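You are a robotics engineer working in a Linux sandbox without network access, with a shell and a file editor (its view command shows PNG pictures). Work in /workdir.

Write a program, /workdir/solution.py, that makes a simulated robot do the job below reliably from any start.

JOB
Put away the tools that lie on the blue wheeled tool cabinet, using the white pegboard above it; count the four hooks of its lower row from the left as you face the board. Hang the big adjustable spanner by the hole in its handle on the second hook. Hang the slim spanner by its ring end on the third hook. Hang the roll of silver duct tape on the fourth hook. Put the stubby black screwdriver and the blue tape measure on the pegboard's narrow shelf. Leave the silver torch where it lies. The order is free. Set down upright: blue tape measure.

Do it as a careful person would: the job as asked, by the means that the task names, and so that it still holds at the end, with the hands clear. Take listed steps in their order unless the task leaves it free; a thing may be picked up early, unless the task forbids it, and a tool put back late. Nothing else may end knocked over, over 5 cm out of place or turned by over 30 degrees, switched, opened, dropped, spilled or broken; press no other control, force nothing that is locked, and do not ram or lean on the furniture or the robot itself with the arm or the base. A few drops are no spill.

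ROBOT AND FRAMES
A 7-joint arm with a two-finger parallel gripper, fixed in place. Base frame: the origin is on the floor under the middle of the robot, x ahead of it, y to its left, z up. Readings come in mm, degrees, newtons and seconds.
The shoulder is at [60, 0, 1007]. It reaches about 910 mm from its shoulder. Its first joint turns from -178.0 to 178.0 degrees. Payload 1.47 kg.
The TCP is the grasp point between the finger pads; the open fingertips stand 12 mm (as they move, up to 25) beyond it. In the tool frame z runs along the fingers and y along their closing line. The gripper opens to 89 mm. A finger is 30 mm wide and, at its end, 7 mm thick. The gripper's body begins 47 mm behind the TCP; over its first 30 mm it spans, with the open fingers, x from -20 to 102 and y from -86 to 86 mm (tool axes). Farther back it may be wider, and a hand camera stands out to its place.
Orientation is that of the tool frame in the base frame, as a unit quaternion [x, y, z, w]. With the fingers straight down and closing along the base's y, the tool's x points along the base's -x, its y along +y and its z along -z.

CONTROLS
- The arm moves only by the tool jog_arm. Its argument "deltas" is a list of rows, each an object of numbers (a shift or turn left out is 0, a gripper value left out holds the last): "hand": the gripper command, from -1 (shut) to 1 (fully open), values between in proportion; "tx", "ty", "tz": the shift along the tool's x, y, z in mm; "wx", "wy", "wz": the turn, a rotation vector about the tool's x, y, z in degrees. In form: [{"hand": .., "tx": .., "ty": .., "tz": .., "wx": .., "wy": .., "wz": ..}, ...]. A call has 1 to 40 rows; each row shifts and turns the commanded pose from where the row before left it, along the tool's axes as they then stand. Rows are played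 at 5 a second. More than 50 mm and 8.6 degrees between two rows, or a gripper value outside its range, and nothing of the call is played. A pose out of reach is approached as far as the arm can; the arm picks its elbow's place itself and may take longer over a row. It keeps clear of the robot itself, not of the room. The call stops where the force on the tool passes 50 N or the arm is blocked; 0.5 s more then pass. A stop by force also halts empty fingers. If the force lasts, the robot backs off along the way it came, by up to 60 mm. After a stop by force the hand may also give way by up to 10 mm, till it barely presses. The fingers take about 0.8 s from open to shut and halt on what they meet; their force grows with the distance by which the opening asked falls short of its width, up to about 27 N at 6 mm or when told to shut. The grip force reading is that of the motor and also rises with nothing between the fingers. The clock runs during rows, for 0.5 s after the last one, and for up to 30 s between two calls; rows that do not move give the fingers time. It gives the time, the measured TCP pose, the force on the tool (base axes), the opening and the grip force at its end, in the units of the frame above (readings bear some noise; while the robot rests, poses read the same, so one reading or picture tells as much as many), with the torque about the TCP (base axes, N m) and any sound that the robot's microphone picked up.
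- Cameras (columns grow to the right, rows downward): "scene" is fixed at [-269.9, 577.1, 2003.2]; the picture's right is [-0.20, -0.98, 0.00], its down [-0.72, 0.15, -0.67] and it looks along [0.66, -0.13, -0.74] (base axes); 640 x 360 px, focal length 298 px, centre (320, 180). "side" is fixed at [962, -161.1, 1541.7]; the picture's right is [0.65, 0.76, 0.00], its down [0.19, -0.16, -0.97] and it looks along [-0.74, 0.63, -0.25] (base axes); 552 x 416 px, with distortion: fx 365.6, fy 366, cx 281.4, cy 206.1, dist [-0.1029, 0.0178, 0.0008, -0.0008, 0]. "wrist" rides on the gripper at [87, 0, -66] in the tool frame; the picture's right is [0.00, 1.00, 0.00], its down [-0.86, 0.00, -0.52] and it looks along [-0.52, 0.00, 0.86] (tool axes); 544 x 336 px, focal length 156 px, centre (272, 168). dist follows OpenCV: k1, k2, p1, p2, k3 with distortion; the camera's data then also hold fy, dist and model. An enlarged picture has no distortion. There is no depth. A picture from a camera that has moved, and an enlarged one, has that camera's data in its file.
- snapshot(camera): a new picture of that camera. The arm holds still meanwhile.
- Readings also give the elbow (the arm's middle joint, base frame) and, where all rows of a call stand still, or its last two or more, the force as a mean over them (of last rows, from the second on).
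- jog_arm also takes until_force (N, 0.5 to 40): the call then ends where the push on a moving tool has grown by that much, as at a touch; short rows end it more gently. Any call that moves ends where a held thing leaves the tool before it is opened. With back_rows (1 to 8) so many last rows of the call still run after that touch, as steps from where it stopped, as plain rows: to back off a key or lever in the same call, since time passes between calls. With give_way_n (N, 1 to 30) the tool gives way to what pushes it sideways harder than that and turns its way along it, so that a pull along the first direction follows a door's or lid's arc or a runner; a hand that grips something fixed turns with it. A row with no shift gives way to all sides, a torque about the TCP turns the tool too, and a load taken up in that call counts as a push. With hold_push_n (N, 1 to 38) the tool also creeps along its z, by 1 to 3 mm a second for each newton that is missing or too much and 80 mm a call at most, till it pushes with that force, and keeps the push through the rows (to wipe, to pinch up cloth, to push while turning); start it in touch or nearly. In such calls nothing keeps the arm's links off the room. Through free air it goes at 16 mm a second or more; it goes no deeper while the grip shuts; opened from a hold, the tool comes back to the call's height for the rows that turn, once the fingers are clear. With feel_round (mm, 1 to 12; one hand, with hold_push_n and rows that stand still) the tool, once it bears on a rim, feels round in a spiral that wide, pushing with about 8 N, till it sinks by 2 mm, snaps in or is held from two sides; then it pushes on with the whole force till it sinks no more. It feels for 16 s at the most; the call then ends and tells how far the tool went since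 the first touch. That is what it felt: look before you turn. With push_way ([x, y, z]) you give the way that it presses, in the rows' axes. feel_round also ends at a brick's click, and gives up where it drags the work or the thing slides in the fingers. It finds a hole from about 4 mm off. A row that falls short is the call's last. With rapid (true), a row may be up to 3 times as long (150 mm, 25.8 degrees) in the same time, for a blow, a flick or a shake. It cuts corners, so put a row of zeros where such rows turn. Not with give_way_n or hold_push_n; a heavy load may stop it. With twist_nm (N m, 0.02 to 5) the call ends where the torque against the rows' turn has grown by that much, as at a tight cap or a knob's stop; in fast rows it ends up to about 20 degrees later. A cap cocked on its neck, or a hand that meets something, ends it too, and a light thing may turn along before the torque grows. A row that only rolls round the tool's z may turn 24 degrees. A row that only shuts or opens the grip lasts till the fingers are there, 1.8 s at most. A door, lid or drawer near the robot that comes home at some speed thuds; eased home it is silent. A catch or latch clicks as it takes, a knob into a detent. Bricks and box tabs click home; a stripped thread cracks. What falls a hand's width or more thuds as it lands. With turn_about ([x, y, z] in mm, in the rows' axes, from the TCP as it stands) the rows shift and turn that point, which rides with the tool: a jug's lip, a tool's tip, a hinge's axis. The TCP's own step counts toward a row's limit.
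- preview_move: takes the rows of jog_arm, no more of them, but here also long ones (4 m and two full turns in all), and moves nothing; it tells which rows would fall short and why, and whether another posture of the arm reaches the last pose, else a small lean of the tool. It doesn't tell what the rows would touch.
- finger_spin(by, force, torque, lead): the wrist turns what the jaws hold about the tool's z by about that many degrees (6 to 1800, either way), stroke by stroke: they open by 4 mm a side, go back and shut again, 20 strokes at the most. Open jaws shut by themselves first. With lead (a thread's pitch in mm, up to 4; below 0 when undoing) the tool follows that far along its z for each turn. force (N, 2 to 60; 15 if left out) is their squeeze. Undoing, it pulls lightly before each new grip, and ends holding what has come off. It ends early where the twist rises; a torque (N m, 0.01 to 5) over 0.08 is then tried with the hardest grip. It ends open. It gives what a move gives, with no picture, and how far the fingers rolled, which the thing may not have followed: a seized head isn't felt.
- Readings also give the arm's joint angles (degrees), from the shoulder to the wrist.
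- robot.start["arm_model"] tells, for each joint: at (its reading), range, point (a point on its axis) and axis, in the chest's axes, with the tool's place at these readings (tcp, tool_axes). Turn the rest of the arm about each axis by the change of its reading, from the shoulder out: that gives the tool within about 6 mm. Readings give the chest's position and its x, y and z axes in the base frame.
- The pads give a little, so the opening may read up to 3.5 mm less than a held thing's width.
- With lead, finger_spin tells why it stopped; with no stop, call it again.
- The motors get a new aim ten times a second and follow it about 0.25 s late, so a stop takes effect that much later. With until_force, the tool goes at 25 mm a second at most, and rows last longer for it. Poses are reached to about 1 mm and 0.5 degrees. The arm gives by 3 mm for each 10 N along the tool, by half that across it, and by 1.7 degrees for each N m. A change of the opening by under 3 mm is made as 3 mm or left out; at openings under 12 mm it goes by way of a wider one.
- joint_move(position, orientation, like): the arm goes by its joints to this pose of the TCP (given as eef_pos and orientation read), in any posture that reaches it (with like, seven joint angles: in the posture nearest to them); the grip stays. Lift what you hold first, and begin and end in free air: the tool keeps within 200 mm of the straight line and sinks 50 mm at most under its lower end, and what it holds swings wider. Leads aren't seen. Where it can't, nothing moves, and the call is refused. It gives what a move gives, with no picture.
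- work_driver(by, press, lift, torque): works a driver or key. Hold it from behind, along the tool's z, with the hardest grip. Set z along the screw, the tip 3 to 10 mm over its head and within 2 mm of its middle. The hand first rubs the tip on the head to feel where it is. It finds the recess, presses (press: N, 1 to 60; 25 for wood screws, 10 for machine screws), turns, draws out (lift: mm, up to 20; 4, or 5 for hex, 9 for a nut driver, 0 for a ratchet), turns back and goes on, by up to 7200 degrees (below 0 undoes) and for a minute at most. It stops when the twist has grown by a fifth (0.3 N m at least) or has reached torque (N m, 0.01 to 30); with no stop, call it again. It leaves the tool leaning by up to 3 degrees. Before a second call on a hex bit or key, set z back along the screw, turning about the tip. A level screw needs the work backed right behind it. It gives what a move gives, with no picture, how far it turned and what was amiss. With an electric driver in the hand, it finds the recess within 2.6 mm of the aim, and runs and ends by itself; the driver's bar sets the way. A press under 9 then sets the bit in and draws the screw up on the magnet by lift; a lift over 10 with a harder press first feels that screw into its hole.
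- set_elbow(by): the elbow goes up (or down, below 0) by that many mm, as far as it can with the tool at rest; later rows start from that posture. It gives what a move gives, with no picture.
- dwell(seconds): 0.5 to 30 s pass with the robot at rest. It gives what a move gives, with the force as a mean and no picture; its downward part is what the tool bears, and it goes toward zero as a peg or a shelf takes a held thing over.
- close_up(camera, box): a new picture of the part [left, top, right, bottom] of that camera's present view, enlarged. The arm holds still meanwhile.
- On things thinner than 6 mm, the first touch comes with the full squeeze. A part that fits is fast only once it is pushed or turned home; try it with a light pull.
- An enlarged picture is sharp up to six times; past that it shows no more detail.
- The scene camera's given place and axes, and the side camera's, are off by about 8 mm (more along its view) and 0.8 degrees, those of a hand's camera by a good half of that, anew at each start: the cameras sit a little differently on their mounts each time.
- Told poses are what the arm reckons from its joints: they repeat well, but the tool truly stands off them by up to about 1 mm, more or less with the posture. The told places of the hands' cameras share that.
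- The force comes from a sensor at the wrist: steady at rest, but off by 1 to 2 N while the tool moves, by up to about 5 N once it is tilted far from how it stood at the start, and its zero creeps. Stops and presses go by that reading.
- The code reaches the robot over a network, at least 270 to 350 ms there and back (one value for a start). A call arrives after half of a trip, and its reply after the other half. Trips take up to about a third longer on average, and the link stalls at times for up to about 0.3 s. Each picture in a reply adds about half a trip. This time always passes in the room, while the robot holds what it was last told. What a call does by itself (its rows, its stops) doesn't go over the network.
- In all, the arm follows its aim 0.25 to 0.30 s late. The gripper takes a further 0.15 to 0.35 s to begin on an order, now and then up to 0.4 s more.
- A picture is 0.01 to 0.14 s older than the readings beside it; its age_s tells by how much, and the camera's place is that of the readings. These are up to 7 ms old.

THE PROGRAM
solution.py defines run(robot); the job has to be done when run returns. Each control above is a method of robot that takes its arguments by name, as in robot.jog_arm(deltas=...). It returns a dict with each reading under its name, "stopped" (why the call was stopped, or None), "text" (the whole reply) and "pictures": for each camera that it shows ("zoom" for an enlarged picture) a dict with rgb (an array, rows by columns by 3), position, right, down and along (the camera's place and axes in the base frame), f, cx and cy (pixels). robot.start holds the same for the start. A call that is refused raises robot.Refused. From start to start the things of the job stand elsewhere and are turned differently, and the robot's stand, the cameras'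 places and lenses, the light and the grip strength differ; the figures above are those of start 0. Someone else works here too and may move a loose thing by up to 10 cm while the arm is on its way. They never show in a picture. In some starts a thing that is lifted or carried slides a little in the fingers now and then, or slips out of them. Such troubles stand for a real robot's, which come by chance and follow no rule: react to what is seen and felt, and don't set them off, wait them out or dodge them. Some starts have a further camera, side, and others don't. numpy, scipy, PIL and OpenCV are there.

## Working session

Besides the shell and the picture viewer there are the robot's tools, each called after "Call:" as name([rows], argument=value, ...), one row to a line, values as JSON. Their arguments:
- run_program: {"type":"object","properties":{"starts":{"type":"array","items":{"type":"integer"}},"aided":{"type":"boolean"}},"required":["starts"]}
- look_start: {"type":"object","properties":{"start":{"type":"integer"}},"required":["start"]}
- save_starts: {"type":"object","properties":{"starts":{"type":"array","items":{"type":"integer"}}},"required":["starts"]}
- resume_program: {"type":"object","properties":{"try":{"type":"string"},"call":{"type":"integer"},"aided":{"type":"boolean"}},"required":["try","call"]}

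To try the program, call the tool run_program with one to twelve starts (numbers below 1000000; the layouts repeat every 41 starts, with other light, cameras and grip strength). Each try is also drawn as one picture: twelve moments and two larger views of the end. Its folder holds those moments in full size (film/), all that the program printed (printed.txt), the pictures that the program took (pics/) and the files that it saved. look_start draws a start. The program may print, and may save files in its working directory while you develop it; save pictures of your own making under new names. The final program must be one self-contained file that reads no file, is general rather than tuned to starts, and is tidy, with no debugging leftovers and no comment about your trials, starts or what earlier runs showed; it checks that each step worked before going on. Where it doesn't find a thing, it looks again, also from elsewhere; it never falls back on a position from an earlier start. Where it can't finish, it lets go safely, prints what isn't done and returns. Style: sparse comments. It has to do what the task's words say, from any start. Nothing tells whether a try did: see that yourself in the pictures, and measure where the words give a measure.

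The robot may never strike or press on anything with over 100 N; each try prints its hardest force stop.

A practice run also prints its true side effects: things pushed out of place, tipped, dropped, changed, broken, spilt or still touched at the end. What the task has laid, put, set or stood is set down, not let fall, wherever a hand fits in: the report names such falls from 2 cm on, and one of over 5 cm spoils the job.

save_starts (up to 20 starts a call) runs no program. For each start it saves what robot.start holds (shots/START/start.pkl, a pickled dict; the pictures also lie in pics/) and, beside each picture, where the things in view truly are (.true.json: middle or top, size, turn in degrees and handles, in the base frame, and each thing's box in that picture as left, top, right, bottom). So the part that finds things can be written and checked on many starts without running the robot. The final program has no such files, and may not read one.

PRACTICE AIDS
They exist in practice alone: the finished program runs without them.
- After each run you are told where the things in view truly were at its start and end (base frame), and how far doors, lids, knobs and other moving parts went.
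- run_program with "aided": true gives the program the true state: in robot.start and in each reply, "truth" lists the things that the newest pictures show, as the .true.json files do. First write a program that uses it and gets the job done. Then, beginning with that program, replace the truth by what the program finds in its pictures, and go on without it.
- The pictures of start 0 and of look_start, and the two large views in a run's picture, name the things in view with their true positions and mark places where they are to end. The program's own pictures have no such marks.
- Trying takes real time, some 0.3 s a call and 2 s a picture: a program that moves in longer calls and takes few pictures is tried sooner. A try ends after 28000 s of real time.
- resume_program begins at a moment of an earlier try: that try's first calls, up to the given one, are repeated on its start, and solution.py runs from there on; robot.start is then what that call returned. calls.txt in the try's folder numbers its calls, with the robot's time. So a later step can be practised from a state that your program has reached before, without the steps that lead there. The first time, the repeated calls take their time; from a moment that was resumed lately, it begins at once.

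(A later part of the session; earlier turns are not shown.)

```bash
cd /workdir; cat dev/src/70_job.py
```

```text
# ---------------------------------------------------------------- the job

MOST_TRIES = 20


class Job(Scout):
    def __init__(self, robot):
        super().__init__(robot)
        order = Screwdriver, TapeMeasure, DuctTape, Spanner
        self.tools = [t for kind in order for t in self.things if isinstance(t, kind)]
        self.hold = None
        self.way_out = []

    def hands(self, path):
        return [T @ self.hold for T in path]

    def held_pose(self):
        return self.arm.pose @ inv(self.hold)

    def set_hold(self, thing, pose):
        self.hold = inv(pose) @ self.arm.pose
        self.arm.load, self.arm.held_width = carried(inv(self.hold), thing.balls), self.arm.width

    def back_out(self):
        way, self.way_out = self.way_out, []
        if way:
            self.arm.jog(way, step=5, until_force=20)

    def approach(self, thing, plan):
        """Go over a thing and look at it again; gives the hand's pose on it."""
        self.keep_clear()
        self.arm.set_width(plan.grip.opening)
        self.arm.travel(*plan.postures)
        self.confirm(thing)
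        if thing.tries % 2:
            self.confirm_neighbours(thing)
        return thing.pose @ plan.grip.pose

    def descend(self, thing, hand):
        if sweep([stand_off(hand), hand], hand_balls(self.arm.width), self.blocks(thing)[1:]) < 0:
            raise Trouble("there is no room for the fingers")
        self.way_out = [stand_off(hand)]
        if self.arm.feel([stand_off(hand), hand], 6):
            raise Moved("the hand met something on its way down")

    def push_clear(self, thing, plan):
        """Press the shut fingertips on a thing and slide it over the mat."""
        arm, start, shift = self.arm, thing.pose, (plan.goal[-1] - thing.pose)[:3, 3]
        hand = self.approach(thing, plan)
        arm.set_width(0)
        self.descend(thing, frame(22 * Z) @ hand)
        push = float(np.clip(8 + arm.force[2], 3, 14))
        if not arm.feel(frame(-8 * Z) @ hand, 3, 2):
            raise Moved("it is not under the fingertips")
        leg = frame(20 * unit(shift))
        for _ in range(round(np.linalg.norm(shift) / 20)):
            down = (-arm.pose[2, :3]).tolist()
            stop = arm.jog([leg @ arm.pose], step=2, until_force=18, hold_push_n=push, push_way=down)
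            thing.pose = leg @ thing.pose
            if stop or arm.pose[2, 3] < hand[2, 3] - 5:
                break
        self.way_out = [arm.shifted(20 * Z), stand_off(arm.pose)]
        self.back_out()
        self.survey()
        if thing.pose is not None and max(apart(start, thing.pose)) < 10:
            raise Trouble("it did not slide")

    def pick(self, thing, plan):
        arm, grip = self.arm, plan.grip
        self.descend(thing, self.approach(thing, plan))
        seen = refit(thing.edges, thing.pose, self.alone(thing, self.close_look(thing)),
                     (9, 9, 0, 0, 0, 9), True, frame(at(thing.pose, thing.middle)), 0.25)
        off = untwist(inv(seen.pose @ grip.pose) @ arm.pose)
        if seen.score < 0.15 < seen.sight or np.linalg.norm(off[:3]) > 6:
            raise Moved("it is not between the fingers")
        arm.set_width(0)
        if abs(arm.width - grip.width) > 6:
            arm.set_width(grip.opening)
            raise Moved("the fingers did not close on it as they should")
        thing.pose = arm.pose @ inv(grip.pose @ twist(off * (1, 0, 1, 0, 1, 0)))
        if isinstance(thing, Spanner):
            seen = self.sight(thing, self.eyes.look(padded(moved(thing.pose, thing.telltale), 24)), 1.5)
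            thing.pose = seen.pose if seen.score > 0.5 else thing.pose
        self.set_hold(thing, thing.pose)
        thing.pose, self.way_out = None, lifting(arm.pose)[1:]
        arm.jog(lifting(arm.pose))
        self.way_out = []

    def check_hold(self, thing):
        """Look how the thing sits in the fingers now; returns how far it has slid or turned."""
        arm, start, exact = self.arm, self.arm.pose, isinstance(thing, Spanner)
        sags = frame(np.outer(thing.sags, start[2, 1] * start[:3, 1] - Z))
        for aside in (0, 60, -60) if exact else (0,):
            if aside:
                arm.jog([frame(aside * X) @ start], step=20)
            pose = self.held_pose()
            view = self.eyes.look(padded(moved(pose, thing.telltale), 28), not isinstance(thing, ShelfThing))
            seen = refit(thing.edges, pose, [view], thing.give, exact, arm.pose, 0.05 if exact else 0.23, sags)
            slid = max(apart(pose, seen.pose))
            if seen.score > 0.65 if exact else seen.score > 0.42 and slid > 6:
                self.set_hold(thing, seen.pose)
                return slid
        return 0

    def present(self, thing, goals, planned=None):
        """Bring the held thing to where a goal's path begins, and give that path."""
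        arm = self.arm
        for _ in range(4):
            held = thing, self.hold, arm.width, arm.joints
            path = planned and self.best_goal(*held, [(planned, 0)], 400)
            _, planned, postures = path if path and path[1] else self.best_goal(*held, goals)
            if planned is None:
                raise Regrip("it cannot go there as it is held")
            self.keep_clear()
            arm.travel(*postures)
            if self.check_hold(thing) < 5:
                return planned
        raise Regrip("it keeps sliding in the fingers")

    def lower(self, depth):
        """Go down gently till the held thing bears on something."""
        if not self.arm.feel(self.arm.shifted(-depth * Z), 3, 1):
            raise Trouble("nothing takes its weight")

    def let_go(self, thing, pose, placed):
        arm = self.arm
        thing.pose, thing.placed, arm.load = pose, placed, None
        arm.set_width(arm.width + LET_GO)
        self.way_out = [arm.pose @ frame((0, 0, -70)) if placed else stand_off(arm.pose)]
        self.back_out()

    def carry_in(self, path):
        """Take the held thing along a path to just over its end; a touch near a station shifts the rest."""
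        arm, aside = self.arm, np.eye(4)
        self.way_out = [arm.pose]
        for hand in self.hands(path[1:-1]):
            if arm.feel(aside @ hand, 5):
                short = (arm.pose - hand)[:3, 3] * (1, 1, 0)
                aside = frame(short + 2 * unit(short))
                if np.linalg.norm(short) > 12 or arm.feel(aside @ hand, 5):
                    raise Trouble("it met something on the way to its place")
            self.way_out.insert(0, aside @ hand)
        arm.feel(frame((0, 0, 10)) @ aside @ path[-1] @ self.hold, 4, 4)

    def seat(self, thing, height):
        """Lower a thing onto the shelf. If it bears early, it has sunk in the fingers or stands on the lip."""
        arm = self.arm
        self.lower(26)
        if self.held_pose()[2, 3] > height + 9:
            arm.jog([arm.shifted(3 * Z)])
            if arm.feel(arm.shifted(14 * Y), 3, 1):
                arm.jog([arm.shifted(-3 * Y)])
            self.lower(40)
        if self.held_pose()[2, 3] > height + 9 + max(thing.sags):
            raise Trouble("it comes to rest too high")

    def shelve(self, thing, goals, planned):
        path = self.present(thing, goals, planned)
        self.carry_in(path)
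        self.seat(thing, path[-1][2, 3])
        self.let_go(thing, settled(self.held_pose(), frame(path[-1][:3, 3])), True)

    def hang_roll(self, thing, goals, planned):
        path = self.present(thing, goals, planned)
        self.carry_in(path)
        self.lower(26)
        if self.held_pose()[2, 3] > path[-1][2, 3] + 15:
            raise Trouble("it comes to rest too high")
        self.let_go(thing, self.held_pose(), True)

    def set_down(self, thing, planned=None):
        """Put the held thing on the mat."""
        path = self.present(thing, self.mat_goals(thing), planned)
        self.carry_in(path)
        self.lower(26)
        self.let_go(thing, settled(self.held_pose(), path[-1]), False)

    def thread(self, thing, path):
        """Lower a spanner's hole over the hook's tip, and feel that it has caught; gives the force in free air."""
        arm = self.arm
        over, through = self.hands(path[1:3])
        self.way_out = [frame((0, -70, -30)) @ over]
        if arm.jog([frame((0, -25, -5)) @ over], step=20) or arm.feel(over, 4) or arm.jog([over]):
            raise Trouble("it did not get over the hook")
        self.way_out.insert(0, over)
        free = arm.rest()
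        if arm.feel(through, 3, 2):
            if apart(arm.pose, through)[0] > 9:
                raise Trouble("the hook's tip missed the hole")
            rub = unit(arm.force - free)
            through = frame(2 * (rub - rub @ TIP_WAY * TIP_WAY)) @ through
            self.hold = inv(path[2]) @ through
            arm.feel(through, 5, 1)
        self.way_out.insert(0, through)
        if not arm.feel(arm.shifted(path[2][:3, 0] * (thing.play + 4)), 2.5, 1):
            raise Trouble("the hook does not hold it")
        arm.jog([through])
        return free

    def ease_along(self, path, free):
        """Follow a path on the hook, giving way where it binds; the last few degrees may be left to the spanner."""
        arm, relief = self.arm, np.zeros(3)
        for T in [T for a, b in zip(path, path[1:]) for T in between(a, b, 4, 9)]:
            for _ in range(4):
                stop = arm.jog([frame(relief) @ T @ self.hold], step=2, angle=2.5, keep=35, until_force=6)
                if stop in (CRAMPED, SHORT) and T[2, 0] < -0.9:
                    return
                push = arm.force - free
                if np.linalg.norm(push) > 3:
                    relief += unit(push) * min(0.12 * np.linalg.norm(push), 1)
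                if not stop:
                    break
            else:
                raise Trouble("it binds on the hook")
            self.way_out.insert(0, arm.pose)

    def hang_spanner(self, thing, goals, planned):
        path = self.present(thing, goals, planned)
        free = self.thread(thing, path)
        self.ease_along(path[2:], free)
        self.lower(thing.play + 6)
        self.let_go(thing, self.held_pose(), True)

    def deliver(self, thing, planned):
        """Take the held thing to its place, by another way if one fails."""
        hang = self.hang_spanner if isinstance(thing, Spanner) else self.hang_roll
        step = self.shelve if isinstance(thing, ShelfThing) else hang
        for attempt in range(3):
            goals = [(path, cost + 50 * attempt * rng.random()) for path, cost in thing.goals(self.hooks)]
            try:
                return step(thing, goals, None if attempt else planned)
            except (Lost, Regrip):
                raise
            except Trouble as trouble:
                print(f"{thing.name}: {trouble}")
                self.back_out()
        raise Regrip("it needs a new grip")

    def choose(self):
        """The next move: in the usual order, unless a tool is hemmed in."""
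        moves = []
        for thing in self.tools:
            if not thing.placed and thing.pose is not None and thing.tries < MOST_TRIES:
                moves.append(self.next_move(thing))
                if moves[-1].cost < (560 if isinstance(thing, ShelfThing) else 420):
                    return moves[-1]
        moves += [self.slide(move.thing) for move in moves]
        return min((move for move in moves if move.plan.grip), key=lambda move: move.cost, default=None)

    def put_away(self, move):
        thing = move.thing
        thing.tries += 1
        thing.balked.append(thing.pose @ move.plan.grip.pose)
        (self.push_clear if move.kind == SLIDE else self.pick)(thing, move.plan)
        thing.balked.clear()
        if move.kind == TURN:
            self.set_down(thing, move.plan.goal)
        elif move.kind == HOME:
            self.deliver(thing, move.plan.goal)
            if not self.is_in_place(thing) and not self.inspect(thing):
                thing.placed = False
                raise Moved("it did not stay in its place")

    def lay_down(self):
        """Lower whatever is held onto the freest part of the mat, just as it is held."""
        arm = self.arm
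        load, arm.load = arm.load, None
        if load is None:
            return
        self.back_out()
        spots = grid(range(-220, 221, 40), range(-300, -139, 40), [MAT])
        poses = frame(spots, arm.pose[:3, :3])
        shadows = carried(poses, arm.tool_balls(load=load)) * (1, 1, 0, 1) + (0, 0, MAT, 0)
        room = np.minimum(gaps(shadows, self.loose()).min(1), 40)
        down = poses[(room - 0.05 * np.linalg.norm(spots - arm.pose[:3, 3], axis=1)).argmax()]
        arm.jog([frame((0, 0, max(arm.pose[2, 3] - MAT, 130))) @ down], until_force=10)
        arm.jog([down], step=3, until_force=3)
        arm.set_width(arm.width + LET_GO)
        arm.jog([stand_off(arm.pose)], until_force=10)

    def recover(self, move, trouble):
        """Get back to an empty hand in free air, and find the things anew if they may have moved."""
        arm, thing = self.arm, move.thing
        try:
            if arm.load is not None:
                self.back_out()
                self.set_down(thing)
        except Trouble:
            self.lay_down()
        if thing.pose is None:
            arm.set_width(move.plan.grip.opening)
            self.way_out = [arm.pose @ frame((0, 0, -70))] if self.way_out else []
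        self.back_out()
        if thing.pose is None or isinstance(trouble, Moved):
            self.survey()
        if thing.pose is None and move.kind == HOME:
            thing.pose = move.plan.goal[-1]
            thing.placed = self.inspect(thing)
            thing.pose = thing.pose if thing.placed else None

    def withdraw(self):
        """Draw the hand gently toward the free air over the mat."""
        arm, self.way_out = self.arm, []
        arm.jog([arm.shifted(80 * unit((0, -300, MAT + 240) - arm.pose[:3, 3]))], until_force=10)

    def clear_mat(self):
        """Put away what is found on the mat, then check it all; returns whether the job is done."""
        self.survey()
        while move := self.choose():
            try:
                self.put_away(move)
            except Trouble as trouble:
                print(f"{move.thing.name}: {trouble}")
                self.recover(move, trouble)
        for thing in self.tools:
            thing.placed = thing.placed and self.inspect(thing)
        return all(thing.placed for thing in self.tools)

    def work(self):
        self.find_bearings()
        for _ in range(4):
            try:
                if self.clear_mat():
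                    return
                self.least_merit -= 0.03
            except (Trouble, self.arm.robot.Refused) as trouble:
                print(f"Starting over: {trouble}")
                self.lay_down()
                self.withdraw()


def run(robot):
    job = Job(robot)
    try:
        job.work()
    except Exception as error:
        print(f"Stopped: {error}")
        job.lay_down()
    left = [thing.name for thing in job.tools if not thing.placed]
    print("Not done: " + ", ".join(left) if left else "All five tools are put away.")
```

```bash
cd /workdir; sed -n 195,486p runs/032_start40/calls.txt | cut -c1-120 | paste - - - | column -t | cut -c1-200 | head -110; ls runs/032_start40/pics | grep png | tr '\n' ' '
```

```text
000_scene.png 000_side.png 000_wrist.png 001_scene.png 003_wrist.png 008_wrist.png 011_wrist.png 014_wrist.png 023_wrist.png 025_wrist.png 030_zoom.png 031_zoom.png 033_zoom.png 035_zoom.png 036_zoom.png 037_zoom.png 043_zoom.png 044_wrist.png 047_zoom.png 056_zoom.png 057_zoom.png 058_zoom.png 061_zoom.png 062_zoom.png 063_zoom.png 067_zoom.png 070_zoom.png 077_zoom.png 078_zoom.png 079_zoom.png 082_zoom.png 083_zoom.png 084_zoom.png 087_zoom.png 088_zoom.png 089_zoom.png 091_zoom.png 092_zoom.png 093_zoom.png 097_zoom.png 100_zoom.png 102_zoom.png 107_zoom.png 108_wrist.png 111_zoom.png 119_zoom.png 126_zoom.png 132_zoom.png 133_wrist.png 136_zoom.png 144_zoom.png 152_zoom.png 156_zoom.png 157_wrist.png 160_wrist.png 162_zoom.png 166_zoom.png 186_zoom.png 191_zoom.png 192_wrist.png 196_zoom.png 197_zoom.png 198_zoom.png 201_zoom.png 202_zoom.png 203_zoom.png 205_zoom.png 206_zoom.png 207_zoom.png 209_zoom.png 210_zoom.png 211_zoom.png 215_zoom.png 219_zoom.png 220_zoom.png 221_zoom.png 223_zoom.png 224_zoom.png 225_zoom.png 228_zoom.png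 229_zoom.png 230_zoom.png 232_zoom.png 233_zoom.png 234_zoom.png 241_zoom.png 242_wrist.png 248_zoom.png 249_zoom.png 250_zoom.png 253_zoom.png 254_zoom.png 255_zoom.png 257_zoom.png 258_zoom.png 259_zoom.png 261_zoom.png 262_zoom.png 263_zoom.png 270_zoom.png 276_zoom.png 278_zoom.png 279_zoom.png 281_zoom.png 282_zoom.png 283_zoom.png 285_zoom.png 286_zoom.png 287_zoom.png 289_zoom.png 290_zoom.png 291_zoom.png 296_zoom.png 297_wrist.png 302_zoom.png 303_zoom.png 304_zoom.png 306_zoom.png 307_zoom.png 308_zoom.png 311_zoom.png 312_zoom.png 313_zoom.png 315_zoom.png 316_zoom.png 317_zoom.png 320_zoom.png 325_zoom.png 326_zoom.png 327_zoom.png 329_zoom.png 330_zoom.png 331_zoom.png 333_zoom.png 334_zoom.png 335_zoom.png 337_zoom.png 338_zoom.png 339_zoom.png 343_zoom.png 344_wrist.png 348_zoom.png 349_zoom.png 350_zoom.png 352_zoom.png 353_zoom.png 354_zoom.png 356_zoom.png 357_zoom.png 358_zoom.png 360_zoom.png 361_zoom.png 362_zoom.png 367_zoom.png 372_zoom.png 373_zoom.png 374_zoom.png 376_zoom.png 377_zoom.png 378_zoom.png 380_zoom.png 381_zoom.png 382_zoom.png 384_zoom.png 386_zoom.png 387_zoom.png 392_zoom.png 393_wrist.png 398_zoom.png 399_zoom.png 401_zoom.png 403_zoom.png 404_zoom.png 405_zoom.png 407_zoom.png 408_zoom.png 409_zoom.png 411_zoom.png 412_zoom.png 413_zoom.png 416_zoom.png 429_zoom.png 430_zoom.png 431_zoom.png 433_zoom.png 434_zoom.png 435_zoom.png 439_zoom.png 440_wrist.png 442_zoom.png 447_zoom.png 453_zoom.png 456_zoom.png 457_wrist.png 459_zoom.png 462_zoom.png 467_zoom.png 468_zoom.png 469_zoom.png 471_zoom.png 472_zoom.png 473_zoom.png 476_zoom.png 478_zoom.png 480_zoom.png 485_zoom.png 486_zoom.png 487_zoom.png 489_zoom.png 490_zoom.png 491_zoom.png 495_zoom.png 496_wrist.png 498_zoom.png 500_zoom.png 503_zoom.png 526_zoom.png 528_zoom.png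 530_zoom.png 532_zoom.png 535_zoom.png 537_zoom.png bash: column: command not found
```

```bash
cd /workdir; cat dev/src/20_arm.py; cat dev/build.sh; cat dev/mkresume.py
```

```text
# ---------------------------------------------------------------- the arm

SHOULDER = np.array([60.0, 0, 1007])
UPPER, FORE, WRIST = np.array([[52.5, 0, 293], [-77.5, 0, 342.5], [-76, 0, 246.8]])
FLIP = np.diag([-1.0, -1, 1])
OPEN = 88.9
JOINT_ROOM = np.array([45, 25, 25, 25, 25, 25, 25])
ROW_KEYS = ("tx", "ty", "tz", "wx", "wy", "wz")
CRAMPED, SHORT = "there is no room for the arm", "the arm falls short"
MAST = [block((-140, 130, 700), (-60, 210, 1500)), block((-135, 80, 1495), (15, 260, 1595))]
COLUMN = [block((-10, -70, 600), (130, 70, 1070))]
UPPER_BALLS = np.array([[20, 0, 170, 70], [52, 0, 250, 62], [52, 45, 293, 62], [52, -45, 293, 62]], float)
FORE_BALLS = np.array([[-77, 0, z, 50] for z in (90, 150, 210)]
                      + [[0, -70, 0, 52], [-38, -80, 42, 46], [-77, -80, 90, 48], [-77, -40, 100, 48]], float)
YOKE_BALLS = np.array([[0, s * y, z, r] for s in (-1, 1)
                       for y, z, r in ((35, -85, 42), (50, -40, 40), (48, 0, 44))], float)
WRIST_BALLS = np.array([[0, 0, 0, 48], [-40, 0, 10, 50], [-76, 0, -5, 50], [-76, 0, 35, 46]], float)
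WRIST_SWING = np.array([[0, 0, -WRIST[2], 140]])


def finger_tip(width):
    """How far the fingertips stand beyond the TCP at an opening."""
    return np.sqrt(55.0 ** 2 - (35.5 - (OPEN - width) / 2) ** 2) - 30


def hand_balls(width):
    tip, w = finger_tip(width), width / 2
    side = [(x, w + 4, tip - z, 4) for x in (-11, 0, 11) for z in (4, 13)]
    side += [(x, w + 7, tip - z, 7) for x in (-8, 8) for z in (20, 33)]
    side += [(0, w + 13, tip - 47, 15), (0, 44 + 0.8 * w, -44 - 0.6 * w, 12), (0, 30 + w, -40 - 0.3 * w, 12),
             (0, 31, -69, 24), (0, 25, -100, 31), (0, 17, -135, 38), (-45, 8, -100, 21)]
    middle = [(0, 0, -69, 24), (0, 0, -175, 41), (0, -45, -175, 14), (95, 0, -88, 24), (62, 0, -116, 14)]
    return np.array(side + [(x, -y, z, r) for x, y, z, r in side] + middle, float)


def links(q):
    """Frames of the upper arm, forearm, wrist yoke, wrist and tool in the base frame."""
    R3 = spin(2, q[..., 0]) @ spin(1, q[..., 1]) @ spin(2, q[..., 2])
    R4 = R3 @ spin(1, q[..., 3])
    R5 = R4 @ spin(2, q[..., 4])
    R6 = R5 @ spin(1, q[..., 5])
    elbow = SHOULDER + R3 @ UPPER
    wrist = elbow + R4 @ FORE
    return (frame(SHOULDER, R3), frame(elbow, R4), frame(wrist, R5), frame(wrist, R6),
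            frame(wrist + R6 @ WRIST, R6 @ spin(2, q[..., 6]) @ FLIP))


def solve(T, limits):
    """Joint angles that give a tool pose, sampled over the last joint."""
    q7 = np.arange(limits[6, 0], limits[6, 1], 2.0)
    R6 = T[:3, :3] @ FLIP @ spin(2, -q7)
    wrist = T[:3, 3] - SHOULDER - R6 @ WRIST
    a, b = np.linalg.norm(UPPER), np.linalg.norm(FORE)
    bend = ((wrist ** 2).sum(1) - a * a - b * b) / (2 * a * b)
    q7, R6, wrist, bend = (v[np.abs(bend) < 0.985] for v in (q7, R6, wrist, bend))
    q4 = np.degrees(np.arccos(bend) + np.arctan2(UPPER[0], UPPER[2]) - np.arctan2(FORE[0], FORE[2]))
    R4 = spin(1, q4)
    w, w3 = unit(wrist), unit(UPPER + R4 @ FORE)
    cone = (w3 * R4[:, :, 2]).sum(1)
    f3 = unit(R4[:, :, 2] - cone[:, None] * w3)
    lean = (R6[:, :, 1] * w).sum(1)
    e1 = unit(R6[:, :, 1] - lean[:, None] * w)
    swivel = -cone * lean / np.sqrt((1 - cone ** 2) * (1 - lean ** 2) + 1e-12)
    found = []
    for side in (1, -1):
        f = swivel[:, None] * e1 + side * np.sqrt(np.clip(1 - swivel ** 2, 0, 1))[:, None] * np.cross(w, e1)
        R3 = np.stack([w, f, np.cross(w, f)], 2) @ np.stack([w3, f3, np.cross(w3, f3)], 1)
        M = np.swapaxes(R3 @ R4, 1, 2) @ R6
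        for s in (1, -1):
            q = np.degrees([np.arctan2(s * R3[:, 1, 2], s * R3[:, 0, 2]), s * np.arccos(np.clip(R3[:, 2, 2], -1, 1)),
                            np.arctan2(s * R3[:, 2, 1], -s * R3[:, 2, 0]), np.radians(q4),
                            np.arctan2(-M[:, 0, 1], M[:, 1, 1]), np.arctan2(-M[:, 2, 0], M[:, 2, 2]), np.radians(q7)])
            found.append(q.T[np.abs(swivel) < 1])
    q = np.concatenate(found)
    return q[((q > limits[:, 0]) & (q < limits[:, 1])).all(1)]


def follow(q, poses, stops):
    """The postures along tool poses, as the robot turns its joints as little as it can."""
    track = []
    for T in np.repeat(poses, 2, 0):
        upper, fore, yoke, wrist, tool = links(q)
        shafts = np.stack([0 * q[..., :3] + Z, spin(2, q[..., 0])[..., 1], upper[..., :3, 2], fore[..., :3, 1],
                           yoke[..., :3, 2], wrist[..., :3, 1], tool[..., :3, 2]], -2)
        levers = tool[..., None, :3, 3] - np.stack([upper, upper, upper, fore, yoke, wrist, tool], -3)[..., :3, 3]
        effect = np.concatenate([np.cross(shafts, levers) / 300, shafts], -1)
        askew = np.cross(tool[..., :3, :3], T[:3, :3], axis=-2).sum(-1) / 2
        miss = np.concatenate([(T - tool)[..., :3, 3] / 300, askew], -1)
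        for _ in range(2):
            damped = np.swapaxes(effect, -1, -2) @ effect + 1e-4 * np.eye(6)
            step = np.degrees(effect @ np.linalg.solve(damped, miss[..., None]))[..., 0]
            effect = effect * np.where(step > 0, q < stops[:, 1], q > stops[:, 0])[..., None]
        q = np.clip(q + step / np.maximum(np.abs(step).max(-1, keepdims=True) / 20, 1), *stops.T)
        track.append(q)
    return np.array(track[1::2])


def shortened(path, passable):
    for _ in range(80):
        if len(path) == 2:
            break
        i = rng.integers(1, len(path) - 1)
        q = path[i] + rng.random(7) * 0.6 * ((path[i - 1] + path[i + 1]) / 2 - path[i])
        if passable(path[i - 1], path[i + 1]):
            del path[i]
        elif passable(path[i - 1], q) and passable(q, path[i + 1]):
            path[i] = q
    return path


def arm_balls(q):
    parts = UPPER_BALLS, FORE_BALLS, YOKE_BALLS, WRIST_BALLS
    return np.concatenate([carried(T, balls) for T, balls in zip(links(q), parts)], -2)


def own_gap(q):
    balls = arm_balls(q)
    wrist = balls[..., len(UPPER_BALLS) + len(FORE_BALLS):, :]
    return np.minimum(gaps(balls, MAST).min(-1), gaps(wrist, COLUMN).min(-1))


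class Arm:
    """Moves the robot in the room frame, clear of the blocks, and on long ways also of the fences."""

    def __init__(self, robot):
        self.robot, self.reading = robot, robot.start
        self.stops = np.array(robot.start["arm_model"]["range"], float)
        self.limits = self.stops + [8, -8]
        self.room = np.eye(4)
        self.blocks, self.fences = [], []
        self.load = None
        self.held_width = None

    @property
    def pose(self):
        R = Rotation.from_quat(self.reading["orientation"]).as_matrix()
        return inv(self.room) @ frame(self.reading["eef_pos"], R)

    @property
    def joints(self):
        return np.array(self.reading["joint angles"], float)

    @property
    def width(self):
        return self.reading["width"]

    @property
    def force(self):
        return self.room[:3, :3].T @ np.array(self.reading.get("mean force", self.reading["contact_force"]))

    def tool_balls(self, width=None, load=None):
        balls = hand_balls(self.width if width is None else width)
        load = self.load if load is None else load
        return balls if load is None else np.vstack([balls, load])

    def arm_gap(self, q, blocks):
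        balls = arm_balls(q)
        balls[..., :3] = moved(inv(self.room), balls[..., :3])
        return gaps(balls, blocks).min(-1)

    def margins(self, q):
        """How far postures keep from the robot itself, the blocks and the fences, and a load within the mat's edge."""
        tool, balls = links(q)[4], self.tool_balls()
        own = np.min([own_gap(q), gaps(carried(tool, balls), MAST + COLUMN).min(-1) - 20,
                      4 * (150 - q[..., 3]), 4 * (160 - q[..., 5])], 0)
        tool = inv(self.room) @ tool
        room = [np.minimum(gaps(carried(tool, balls), blocks).min(-1), self.arm_gap(q, blocks))
                for blocks in (self.blocks, self.fences)]
        x, y, z = np.moveaxis(tool[..., :3, 3], -1, 0)
        edge = np.min([CABINET[0] - np.abs(x), y - CABINET_Y + CABINET[1], MAT + 500 - z], 0)
        return np.stack([own, *room, edge + 1e3 * (self.load is None)], -1)

    def strain(self, q):
        """A cost for postures with a low elbow, a stretched arm, a straight wrist or a joint near its stop."""
        room = np.minimum(q - self.limits[:, 0], self.limits[:, 1] - q)
        return (np.clip(JOINT_ROOM - room, 0, None).sum(-1) * 3 + np.clip(np.abs(q[..., 3] - 90) - 30, 0, None) * 3
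                + np.clip(18 - np.abs(q[..., 5]), 0, None) * 2 + (1300 - links(q)[1][..., 2, 3]) * 0.5)

    def handy_postures(self, T, blocks):
        q = solve(T, self.limits)
        q = q[np.unique(np.round(q / 25), axis=0, return_index=True)[1]]
        q = q[np.minimum(own_gap(q), self.arm_gap(q, blocks)) > 8]
        return q[np.argsort(self.strain(q))[:60]]

    def course(self, q, poses, blocks):
        """For postures that begin a way through the poses: whether the arm gets through, and at what cost."""
        poses = self.room @ np.array(poses[:1] + [T for a, b in zip(poses, poses[1:]) for T in between(a, b, 30, 3)])
        track = follow(q, poses, self.stops)
        miss = (np.abs(links(track)[4] - poses[:, None]) * (100, 100, 100, 1)).max((2, 3))
        track = track[::-2]
        gap = np.minimum(own_gap(track), self.arm_gap(track, blocks)).min(0)
        free = ((track > self.stops[:, 0] + 2) & (track < self.stops[:, 1] - 2)).all((0, 2))
        good = free & (gap > 8) & (miss.max(0) < 10) & (miss[-1] < 2)
        cramp = np.clip(50 - gap, 0, None) * 2 + np.clip(18 - gap, 0, 10) * 10
        return good, self.strain(track).max(0) + cramp + 200 * ~good

    def postures(self, poses, blocks, bound=1e4):
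        """Postures to begin a way through the poses in, and their costs, averaged over the postures near by."""
        for T in (poses[-1], poses[0]):
            q = self.handy_postures(self.room @ T, blocks)
            if not len(q) or self.strain(q[0]) > bound:
                return q[:0], np.zeros(0)
        good, cost = self.course(q, poses, blocks)
        weight = np.exp(-((q[good, None] - q) ** 2).sum(2) / 40 ** 2)
        return q[good], weight @ cost / weight.sum(1)

    def route(self, goal):
        """Postures that lead to the goal, by growing a tree from each end."""
        ends = np.array([self.joints, goal])
        slack, need = self.margins(ends) - 1, np.full(4, 25.0)

        def advance(a, b):
            q = np.linspace(a, b, int(np.abs(b - a).max() / 2) + 2)
            floor = (slack + 0.5 * np.abs(q[:, None] - ends).max(2, keepdims=True)).min(1)
            bad = (self.margins(q) < np.minimum(floor, need)).any(1)
            return q[int(0.8 * bad.argmax())] if bad.any() else b

        trees = [[ends[0]]], [[ends[1]]]
        for n in range(600):
            need[3] = 25 - max(n - 200, 0) / 2
            aim = ends[0] + rng.random() * (goal - ends[0]) + rng.normal(0, 15 + n / 8, 7)
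            aim = np.clip(aim, *self.limits.T) if n else goal
            for tree in trees if n % 2 else trees[::-1]:
                path = min(tree, key=lambda p: np.linalg.norm(p[-1] - aim))
                tree.append(path + [advance(path[-1], aim)])
                met, aim = tree[-1][-1] is aim, tree[-1][-1]
            if met:
                return shortened(trees[0][-1] + trees[1][-1][-2::-1], lambda a, b: advance(a, b) is b)
        raise Trouble("no clear way for the arm")

    def take(self, reply):
        self.reading = reply
        told = "left the tool" in (reply["stopped"] or "")
        if self.load is not None and (told or self.width < self.held_width * 0.55):
            self.held_width = self.load = None
            raise Lost("it slipped out of the fingers")
        return reply["stopped"]

    def nearest(self, postures, costs):
        return postures[(costs + np.linalg.norm(postures - self.joints, axis=1)).argmin()]

    def travel(self, goals, costs):
        """Go to the tool pose that the postures share, planning anew if the elbow goes its own way."""
        target = inv(self.room) @ links(goals[0])[4]
        stuck = 0
        for _ in range(14):
            way = self.route(self.nearest(goals, costs))
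            dense = np.concatenate([np.linspace(a, b, int(np.abs(b - a).max()) + 2)[1:] for a, b in zip(way, way[1:])])
            poses = inv(self.room) @ links(dense)[4]
            step, angle = (40, 8) if self.load is None else (25, 6)
            rows, last = [], self.pose
            for i in range(len(poses)):
                ahead = apart(last, poses[min(i + 1, len(poses) - 1)])
                if i == len(poses) - 1 or ahead[0] > step or ahead[1] > angle:
                    rows.append(i)
                    last = poses[i]
            for n in range(0, len(rows), 12):
                leg = rows[n:n + 12]
                stop = self.jog(poses[leg], 49, 8.5)
                if stop and "force" in stop:
                    raise Trouble(f"the arm was stopped on its way ({stop})")
                self.raise_elbow(dense[leg[-1]])
                if not self.is_at(poses[leg[-1]]):
                    stuck += 1
                    if stuck > 1:
                        self.repose(dense[leg[-1]:])
                    break
                if leg[-1] != rows[-1] and np.abs(self.joints - dense[leg[-1]]).max() > 30:
                    break
            if self.is_at(target):
                return
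        raise Trouble("the arm does not get there")

    def is_at(self, T):
        distance, angle = apart(self.pose, T)
        return distance < 5 and angle < 2.5

    def raise_elbow(self, q):
        """Bring the elbow up to where a posture has it, if the wrist has room to swing."""
        rise = links(q)[1][2, 3] - self.reading["elbow"][2]
        if rise > 40 and gaps(carried(self.pose, WRIST_SWING), self.blocks).min() > 0:
            self.take(self.robot.set_elbow(by=float(rise)))

    def repose(self, ahead):
        """Let the robot change by its joints to a roomy one of the postures ahead, which is only safe in free air."""
        ends = np.array([self.joints, ahead[np.minimum(self.margins(ahead)[:, 0], 20).argmax()]])
        for rise in (0, 60, 120):
            lifts = [between(T, frame(rise * Z) @ T, 30, 3) for T in links(ends)[4]]
            here, there = (follow(q, lift, self.stops)[-1] for q, lift in zip(ends, lifts))
            if self.margins(np.array([here, there]))[:, 1:3].min() > 70:
                self.jog([self.shifted(rise * Z)], 30)
                T = lifts[1][-1]
                with suppress(self.robot.Refused):
                    self.take(self.robot.joint_move(position=T[:3, 3].tolist(), like=there.tolist(),
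                                                    orientation=Rotation.from_matrix(T[:3, :3]).as_quat().tolist()))
                return

    def reach(self, poses):
        """Go to the handiest of several tool poses; earlier ones are preferred."""
        options = []
        for rank, T in enumerate(poses):
            if gaps(carried(T, self.tool_balls()), self.blocks + self.fences).min() > 20:
                q, cost = self.postures([T], self.blocks + self.fences)
                if len(q):
                    options.append(((cost + np.linalg.norm(q - self.joints, axis=1)).min() + 6 * rank, q, cost))
        if not options:
            raise Trouble("a pose is out of reach")
        self.travel(*min(options, key=lambda o: o[0])[1:])

    def jog(self, poses, step=12.0, angle=4.0, keep=5.0, **options):
        """Go in straight lines through the poses while the arm keeps clear; returns why it stopped, if it did."""
        path = [self.pose]
        for T in poses:
            path += between(path[-1], T, step, angle)
        while len(path) > 1:
            gap = self.arm_gap(follow(self.joints, self.room @ np.array(path[:41]), self.stops), self.blocks)
            count = np.logical_and.accumulate(gap[1:] > min(keep, gap[0] - 1)).sum()
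            if not count:
                return CRAMPED
            rows = [dict(zip(ROW_KEYS, untwist(inv(a) @ b).tolist())) for a, b in zip(path[:count], path[1:])]
            stop = self.take(self.robot.jog_arm(deltas=rows, **options))
            if stop or not self.is_at(path[count]):
                return stop or SHORT
            path = path[count:]
        return None

    def feel(self, poses, force, step=12.0):
        """Go to a pose, or through several, until a touch; returns whether there was one."""
        stop = self.jog(np.reshape(poses, (-1, 4, 4)), step, until_force=force)
        if stop and "force" not in stop:
            raise Trouble(stop)
        return bool(stop)

    def shifted(self, v):
        return frame(v) @ self.pose

    def rest(self, seconds=0.5):
        self.take(self.robot.dwell(seconds=seconds))
        return self.force

    def set_width(self, width):
        self.take(self.robot.jog_arm(deltas=[{"hand": float(np.clip(2 * width / OPEN - 1, -1, 1))}]))


#!/bin/sh
cd /workdir/dev
if [ "$1" = final ]; then cat src/*.py > ../solution.py; else cat src/*.py dbg.py > ../solution.py; fi
python3 -m py_compile ../solution.py && rm -rf ../__pycache__ && wc -l ../solution.py
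# usage: mkresume.py RUN CALL [skip]  -> debug build that restores the state of the last picture before that call
exec(open('/workdir/dev/lib.py').read())
import base64,subprocess
run,call=sys.argv[1],int(sys.argv[2]);L=load_log(run)
v=[v for v in L['V'] if v.call<=call][-1];w=[u for u in L['V'] if u.call>call]
u=w[0] if w and v.where[1].startswith('mat_views') else v
mount=inv(v.told)@v.room@v.pose
start=pickle.load(open(f"/workdir/shots/{int(run.split('start')[1])%41}/start.pkl",'rb'))
S=dict(room=v.room,mount=mount,hooks=v.hooks,cabinet=u.cabinet,things=u.things,skip=len(sys.argv)>3,model=start['arm_model'])
subprocess.run('/workdir/dev/build.sh')
open('/workdir/solution.py','a').write(f'''
import base64
_S=pickle.loads(base64.b64decode({base64.b64encode(pickle.dumps(S))!r}))
def _bearings(self):
    self.arm.room,self.eyes.mount,self.hooks,self.cabinet=_S['room'],_S['mount'],_S['hooks'],_S['cabinet']
    for t in self.things: t.pose,t.placed=_S['things'][t.name]
    if _S['skip']:
        def once(): del self.survey
        self.survey=once
Job.find_bearings=_bearings
_run2=run
def run(robot):
    robot.start.setdefault('arm_model',_S['model'])
    if 'wrist' not in robot.start.get('pictures',{{}}): robot.start['pictures']=robot.snapshot(camera='wrist')['pictures']
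    _run2(robot)
''')
print({k:(None if p is None else p[:3,3].round(),d) for k,(p,d) in u.things.items()})
```

```bash
cd /workdir; sed -n 195,486p runs/032_start40/calls.txt | awk '{printf "%s:%s:%s  ", $1,$2,substr($4,1,5)} END{print ""}' | fold -w 200; cat runs/032_start40/pics/215_zoom.json; cat dev/dbg.py; cat dev/spy.py
```

```text
195:493.1:close  196:496.0:jog_a  197:496.3:close  198:496.9:close  199:497.4:close  200:512.8:jog_a  201:516.3:jog_a  202:519.7:jog_a  203:523.9:jog_a  204:525.4:set_e  205:525.8:close  206:526.5:sna
ps  207:530.9:jog_a  208:534.7:jog_a  209:538.2:jog_a  210:542.4:jog_a  211:543.9:jog_a  212:544.3:close  213:544.9:close  214:545.4:close  215:549.1:jog_a  216:549.5:close  217:550.1:close  218:550.6
:close  219:563.1:jog_a  220:563.5:close  221:564.0:close  222:564.6:close  223:568.1:jog_a  224:568.4:close  225:569.0:close  226:569.5:close  227:587.5:jog_a  228:590.9:jog_a  229:594.4:jog_a  230:5
99.3:jog_a  231:600.8:set_e  232:601.1:close  233:605.7:jog_a  234:609.5:jog_a  235:613.0:jog_a  236:616.4:jog_a  237:618.1:jog_a  238:618.5:close  239:619.0:close  240:619.6:close  241:622.5:jog_a  2
42:622.9:close  243:623.5:close  244:624.1:close  245:635.0:jog_a  246:635.4:close  247:635.9:close  248:636.5:close  249:640.0:jog_a  250:640.4:close  251:640.9:close  252:641.5:close  253:657.4:jog_
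a  254:661.8:jog_a  255:665.5:jog_a  256:665.9:close  257:666.7:snaps  258:670.8:jog_a  259:674.2:jog_a  260:678.6:jog_a  261:680.3:jog_a  262:680.7:close  263:681.2:close  264:681.8:close  265:685.5:
jog_a  266:685.9:close  267:686.5:close  268:687.1:close  269:699.8:jog_a  270:700.2:close  271:700.7:close  272:701.3:close  273:704.1:jog_a  274:704.5:close  275:705.1:close  276:705.6:close  277:72
3.0:jog_a  278:725.8:jog_a  279:726.2:close  280:730.5:jog_a  281:734.1:jog_a  282:737.9:jog_a  283:738.3:close  284:738.9:close  285:739.4:close  286:742.3:jog_a  287:742.7:close  288:743.2:close  28
9:743.7:close  290:755.2:jog_a  291:755.6:close  292:756.2:close  293:756.7:close  294:759.6:jog_a  295:760.0:close  296:760.5:close  297:761.1:close  298:778.2:jog_a  299:781.0:jog_a  300:781.4:close
  301:782.1:snaps  302:786.3:jog_a  303:789.9:jog_a  304:792.1:jog_a  305:792.5:close  306:793.0:close  307:793.6:close  308:796.1:jog_a  309:796.5:close  310:797.0:close  311:797.6:close  312:809.0:j
og_a  313:809.3:close  314:809.9:close  315:810.4:close  316:813.5:jog_a  317:813.9:close  318:814.5:close  319:815.0:close  320:832.8:jog_a  321:837.2:jog_a  322:841.4:jog_a  323:841.8:close  324:846
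.1:jog_a  325:849.5:jog_a  326:853.0:jog_a  327:854.7:jog_a  328:855.1:close  329:855.7:close  330:856.2:close  331:859.2:jog_a  332:859.6:close  333:860.1:close  334:860.7:close  335:872.0:jog_a  336
:872.3:close  337:872.9:close  338:873.4:close  339:876.5:jog_a  340:876.9:close  341:877.4:close  342:878.0:close  343:893.6:jog_a  344:897.9:jog_a  345:901.6:jog_a  346:905.5:jog_a  347:906.0:close 
 348:906.6:snaps  349:911.0:jog_a  350:915.7:jog_a  351:919.2:jog_a  352:922.2:jog_a  353:922.6:close  354:923.1:close  355:923.7:close  356:926.6:jog_a  357:927.0:close  358:927.5:close  359:928.1:cl
ose  360:938.1:jog_a  361:938.4:close  362:939.0:close  363:939.5:close  364:942.3:jog_a  365:942.7:close  366:943.2:close  367:943.7:close  368:963.3:jog_a  369:966.0:jog_a  370:966.4:close  371:968.
9:jog_a  372:973.6:jog_a  373:975.6:jog_a  374:978.6:jog_a  375:981.6:jog_a  376:984.5:jog_a  377:987.7:jog_a  378:990.9:jog_a  379:994.0:jog_a  380:998.2:jog_a  381:1001.1:jog_a  382:1001.5:close  38
3:1002.0:close  384:1002.5:close  385:1005.2:jog_a  386:1005.6:close  387:1006.2:close  388:1006.8:close  389:1025.1:jog_a  390:1028.3:jog_a  391:1028.7:close  392:1029.4:snaps  393:1034.8:jog_a  394:
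1035.2:close  395:1037.3:jog_a  396:1040.3:jog_a  397:1044.5:jog_a  398:1046.3:jog_a  399:1046.6:close  400:1051.7:jog_a  401:1053.9:jog_a  402:1058.0:jog_a  403:1059.5:jog_a  404:1063.3:jog_a  405:10
63.7:close  406:1067.8:jog_a  407:1071.8:jog_a  408:1072.2:close  409:1072.9:snaps  410:1077.7:jog_a  411:1078.1:close  412:1080.4:jog_a  413:1080.8:close  414:1083.9:jog_a  415:1085.6:jog_a  416:1087
.5:jog_a  417:1089.6:jog_a  418:1090.0:close  419:1090.5:close  420:1091.1:close  421:1093.6:jog_a  422:1094.0:close  423:1094.5:close  424:1095.0:close  425:1104.1:jog_a  426:1106.2:jog_a  427:1106.7
:close  428:1111.7:jog_a  429:1112.0:close  430:1114.2:jog_a  431:1114.5:close  432:1117.7:jog_a  433:1120.8:jog_a  434:1122.6:jog_a  435:1124.2:jog_a  436:1124.6:close  437:1125.2:close  438:1125.8:c
lose  439:1128.7:jog_a  440:1129.1:close  441:1129.7:close  442:1130.2:close  443:1140.7:jog_a  444:1143.2:jog_a  445:1143.6:close  446:1144.3:snaps  447:1149.2:jog_a  448:1149.5:close  449:1151.8:jog
_a  450:1152.2:close  451:1155.3:jog_a  452:1158.8:jog_a  453:1159.2:close  454:1162.8:jog_a  455:1164.7:jog_a  456:1165.9:jog_a  457:1167.3:dwell  458:1171.9:jog_a  459:1174.6:jog_a  460:1175.7:jog_a
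  461:1178.3:jog_a  462:1180.6:jog_a  463:1183.2:jog_a  464:1185.4:jog_a  465:1187.5:jog_a  466:1190.4:jog_a  467:1192.8:jog_a  468:1194.3:jog_a  469:1195.9:jog_a  470:1197.4:jog_a  471:1198.8:jog_a  
472:1201.3:jog_a  473:1203.1:jog_a  474:1206.8:jog_a  475:1207.2:close  476:1211.7:jog_a  477:1212.0:close  478:1215.5:jog_a  479:1215.8:close  480:1219.8:jog_a  481:1220.2:close  482:1224.0:jog_a  48
3:1225.5:jog_a  484:1225.9:close  485:1228.7:jog_a  486:1229.0:close  
{"position": [494.6, 197.0, 1164.4], "right": [0.4959, -0.8684, 0.0021], "down": [-0.8516, -0.486, 0.1965], "along": [-0.1696, -0.0993, -0.9805], "f": 272.6, "cx": 272.9, "cy": 196.0, "age_s": 0.022}
import sys,pickle,time,traceback
LOG={'views':[],'fits':[],'notes':[]};_spy=[None];_job=[None]
def _where(n=2):
    names=[];f=sys._getframe(n);thing=''
    while f and f.f_code.co_name not in('work','run','_run'):
        if not f.f_code.co_name.startswith(('<','_')): names.append(f.f_code.co_name)
        if not thing and isinstance(f.f_locals.get('other',f.f_locals.get('thing')),Thing): thing=f.f_locals.get('other',f.f_locals.get('thing')).name
        f=f.f_back
    return thing,'<'.join(names)
def _note(*a):
    print('#',*a,file=_spy[0]._log,flush=True)
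class Spy:
    def __init__(s,robot,log): s._r=robot;s.start=robot.start;s.Refused=robot.Refused;s._log=log;s._last=robot.start;s._n=0;s._truth=None
    def __getattr__(s,name):
        f=getattr(s._r,name)
        def call(**k):
            s._n+=1
            short={a:(np.round(b,1).tolist() if a in('position','like') else b) for a,b in k.items() if a not in('deltas','orientation')}
            if 'deltas' in k: short['rows']=len(k['deltas']);short['sum']={a:round(sum(r.get(a,0) for r in k['deltas']),1) for a in k['deltas'][0]}
            try: r=f(**k)
            except s.Refused as e:
                s._n-=1;print(name,short,'REFUSED',e,'from',s._last['joint angles'],file=s._log,flush=True);raise
            s._truth=r.get('truth')
            w='<'.join(x for x in _where()[1].split('<') if x not in('jog','call','take'))
            if 'eef_pos' in r:
                s._last=r;extra=[l for l in r['text'].split('\n') if not l.startswith(('time','eef','orient','contact','wrist_t','width','finger_f','joint a','elbow','chest','mean','joints allow','truth'))]
                room=_job[0].arm.room if _job[0] else np.eye(4)
                print(s._n,'<'.join(w.split('<')[:2]),name,short,'->',r['time'],at(inv(room),r['eef_pos']).round(1).tolist(),np.round(r['joint angles']).astype(int).tolist(),'F',(room[:3,:3].T@r.get('mean force',r['contact_force'])).round(1).tolist(),'w',r['width'],r['stopped'],extra,file=s._log,flush=True)
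            else: print(s._n,name,short,file=s._log,flush=True)
            return r
        return call
_look=Eyes.look
def _spied_look(self,*a,**k):
    v=_look(self,*a,**k);v.id=len(LOG['views']);j=_job[0]
    LOG['views'].append(dict(png=cv2.imencode('.png',v.rgb.astype(np.uint8))[1],free=cv2.imencode('.png',v.free.astype(np.uint8))[1],f=v.f,centre=v.centre,told=v.told,pose=v.pose,id=v.id,where=_where(),truth=_spy[0]._truth,room=self.arm.room,tool=self.arm.pose,width=self.arm.width,call=_spy[0]._n,hold=j.hold,hooks=j.hooks.copy(),cabinet=j.cabinet,things={t.name:(t.pose,t.placed) for t in j.things}))
    return v
Eyes.look=_spied_look
_settle=settle
def settle(edges,start,views,spread,signed,*a,**k):
    r=_settle(edges,start,views,spread,signed,*a,**k);w=_where()
    LOG['fits'].append(dict(edges=edges,start=start,views=[getattr(v,'id',-1) for v in views],spread=spread,signed=signed,pose=r.pose,score=r.score,sight=r.sight,where=w))
    if 'search' not in w[1]: _note('fit',len(LOG['fits'])-1,w[0],'<'.join(w[1].split('<')[:3]),'view',getattr(views[0],'id',-1),f'score {r.score:.2f} sight {r.sight:.2f}',untwist(inv(start)@r.pose).round(1).tolist())
    return r
_search=search
def search(thing,views,cabinet):
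    r=_search(thing,views,cabinet)
    if r[0].pose is not None: _note('search',thing.name,f'{merit(r[0]):.2f} sight {r[0].sight:.2f}',r[0].pose[:3,3].round(1).tolist(),round(heading(r[0].pose[:,0])),r[0].pose[2,:3].round(1).tolist())
    return r
_init=Job.__init__
def _spied_init(self,robot): _init(self,robot);_job[0]=self
Job.__init__=_spied_init
_choose=Job.choose
def _spied_choose(self):
    t0=time.time();m=_choose(self)
    if m: _note('move',m.thing.name,round(m.cost),m.kind,'grip z',m.plan.grip.pose[:3,2].round(2).tolist(),'w',m.plan.grip.width,m.plan.grip.opening,'goal',m.plan.goal[-1][:3,3].round().tolist(),f'{time.time()-t0:.0f}s')
    return m
Job.choose=_spied_choose
_print=print
def print(*a,**k):
    _print(*a,**k)
    if 'file' not in k and _spy[0]: _print('!!',*a,file=_spy[0]._log,flush=True)
_run=run
def run(robot):
    _spy[0]=Spy(robot,open('spy.txt','w'));t0=time.time()
    try: _run(_spy[0])
    finally:
        pickle.dump(LOG,open('log.pkl','wb'));_note('real',round(time.time()-t0),'cpu',round(time.process_time()))
import sys,re
n=0;lo,hi=(int(sys.argv[2]),int(sys.argv[3])) if len(sys.argv)>3 else (0,1e9);short=len(sys.argv)==3
for l in open(sys.argv[1]+'/spy.txt'):
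    if l[0].isdigit(): n=int(l.split()[0])
    if not lo<=n<=hi or 'close_up' in l or 'snapshot' in l: continue
    if short and l[0].isdigit() and l.rstrip().endswith('None []'): continue
    l=re.sub(r"'sum': \{(.*?)\}",lambda m:re.sub(r"'\w+': ","",m.group(1)),l.rstrip())
    l=l.replace("'","").replace(' None []','').replace('jog_arm ','').replace(', ',' ').replace('until_force: ','uf').replace('rows: ','r').replace('-0.0','0').replace('.0 ',' ').replace('.0]',']')
    l=re.sub(r'stopped in row (\d+): the force on the tool changed.*',r'STOP \1',l);l=re.sub(r'\[-?\d+( -?\d+){6}\] ','',l) if short else l
    print(l[:260])
```

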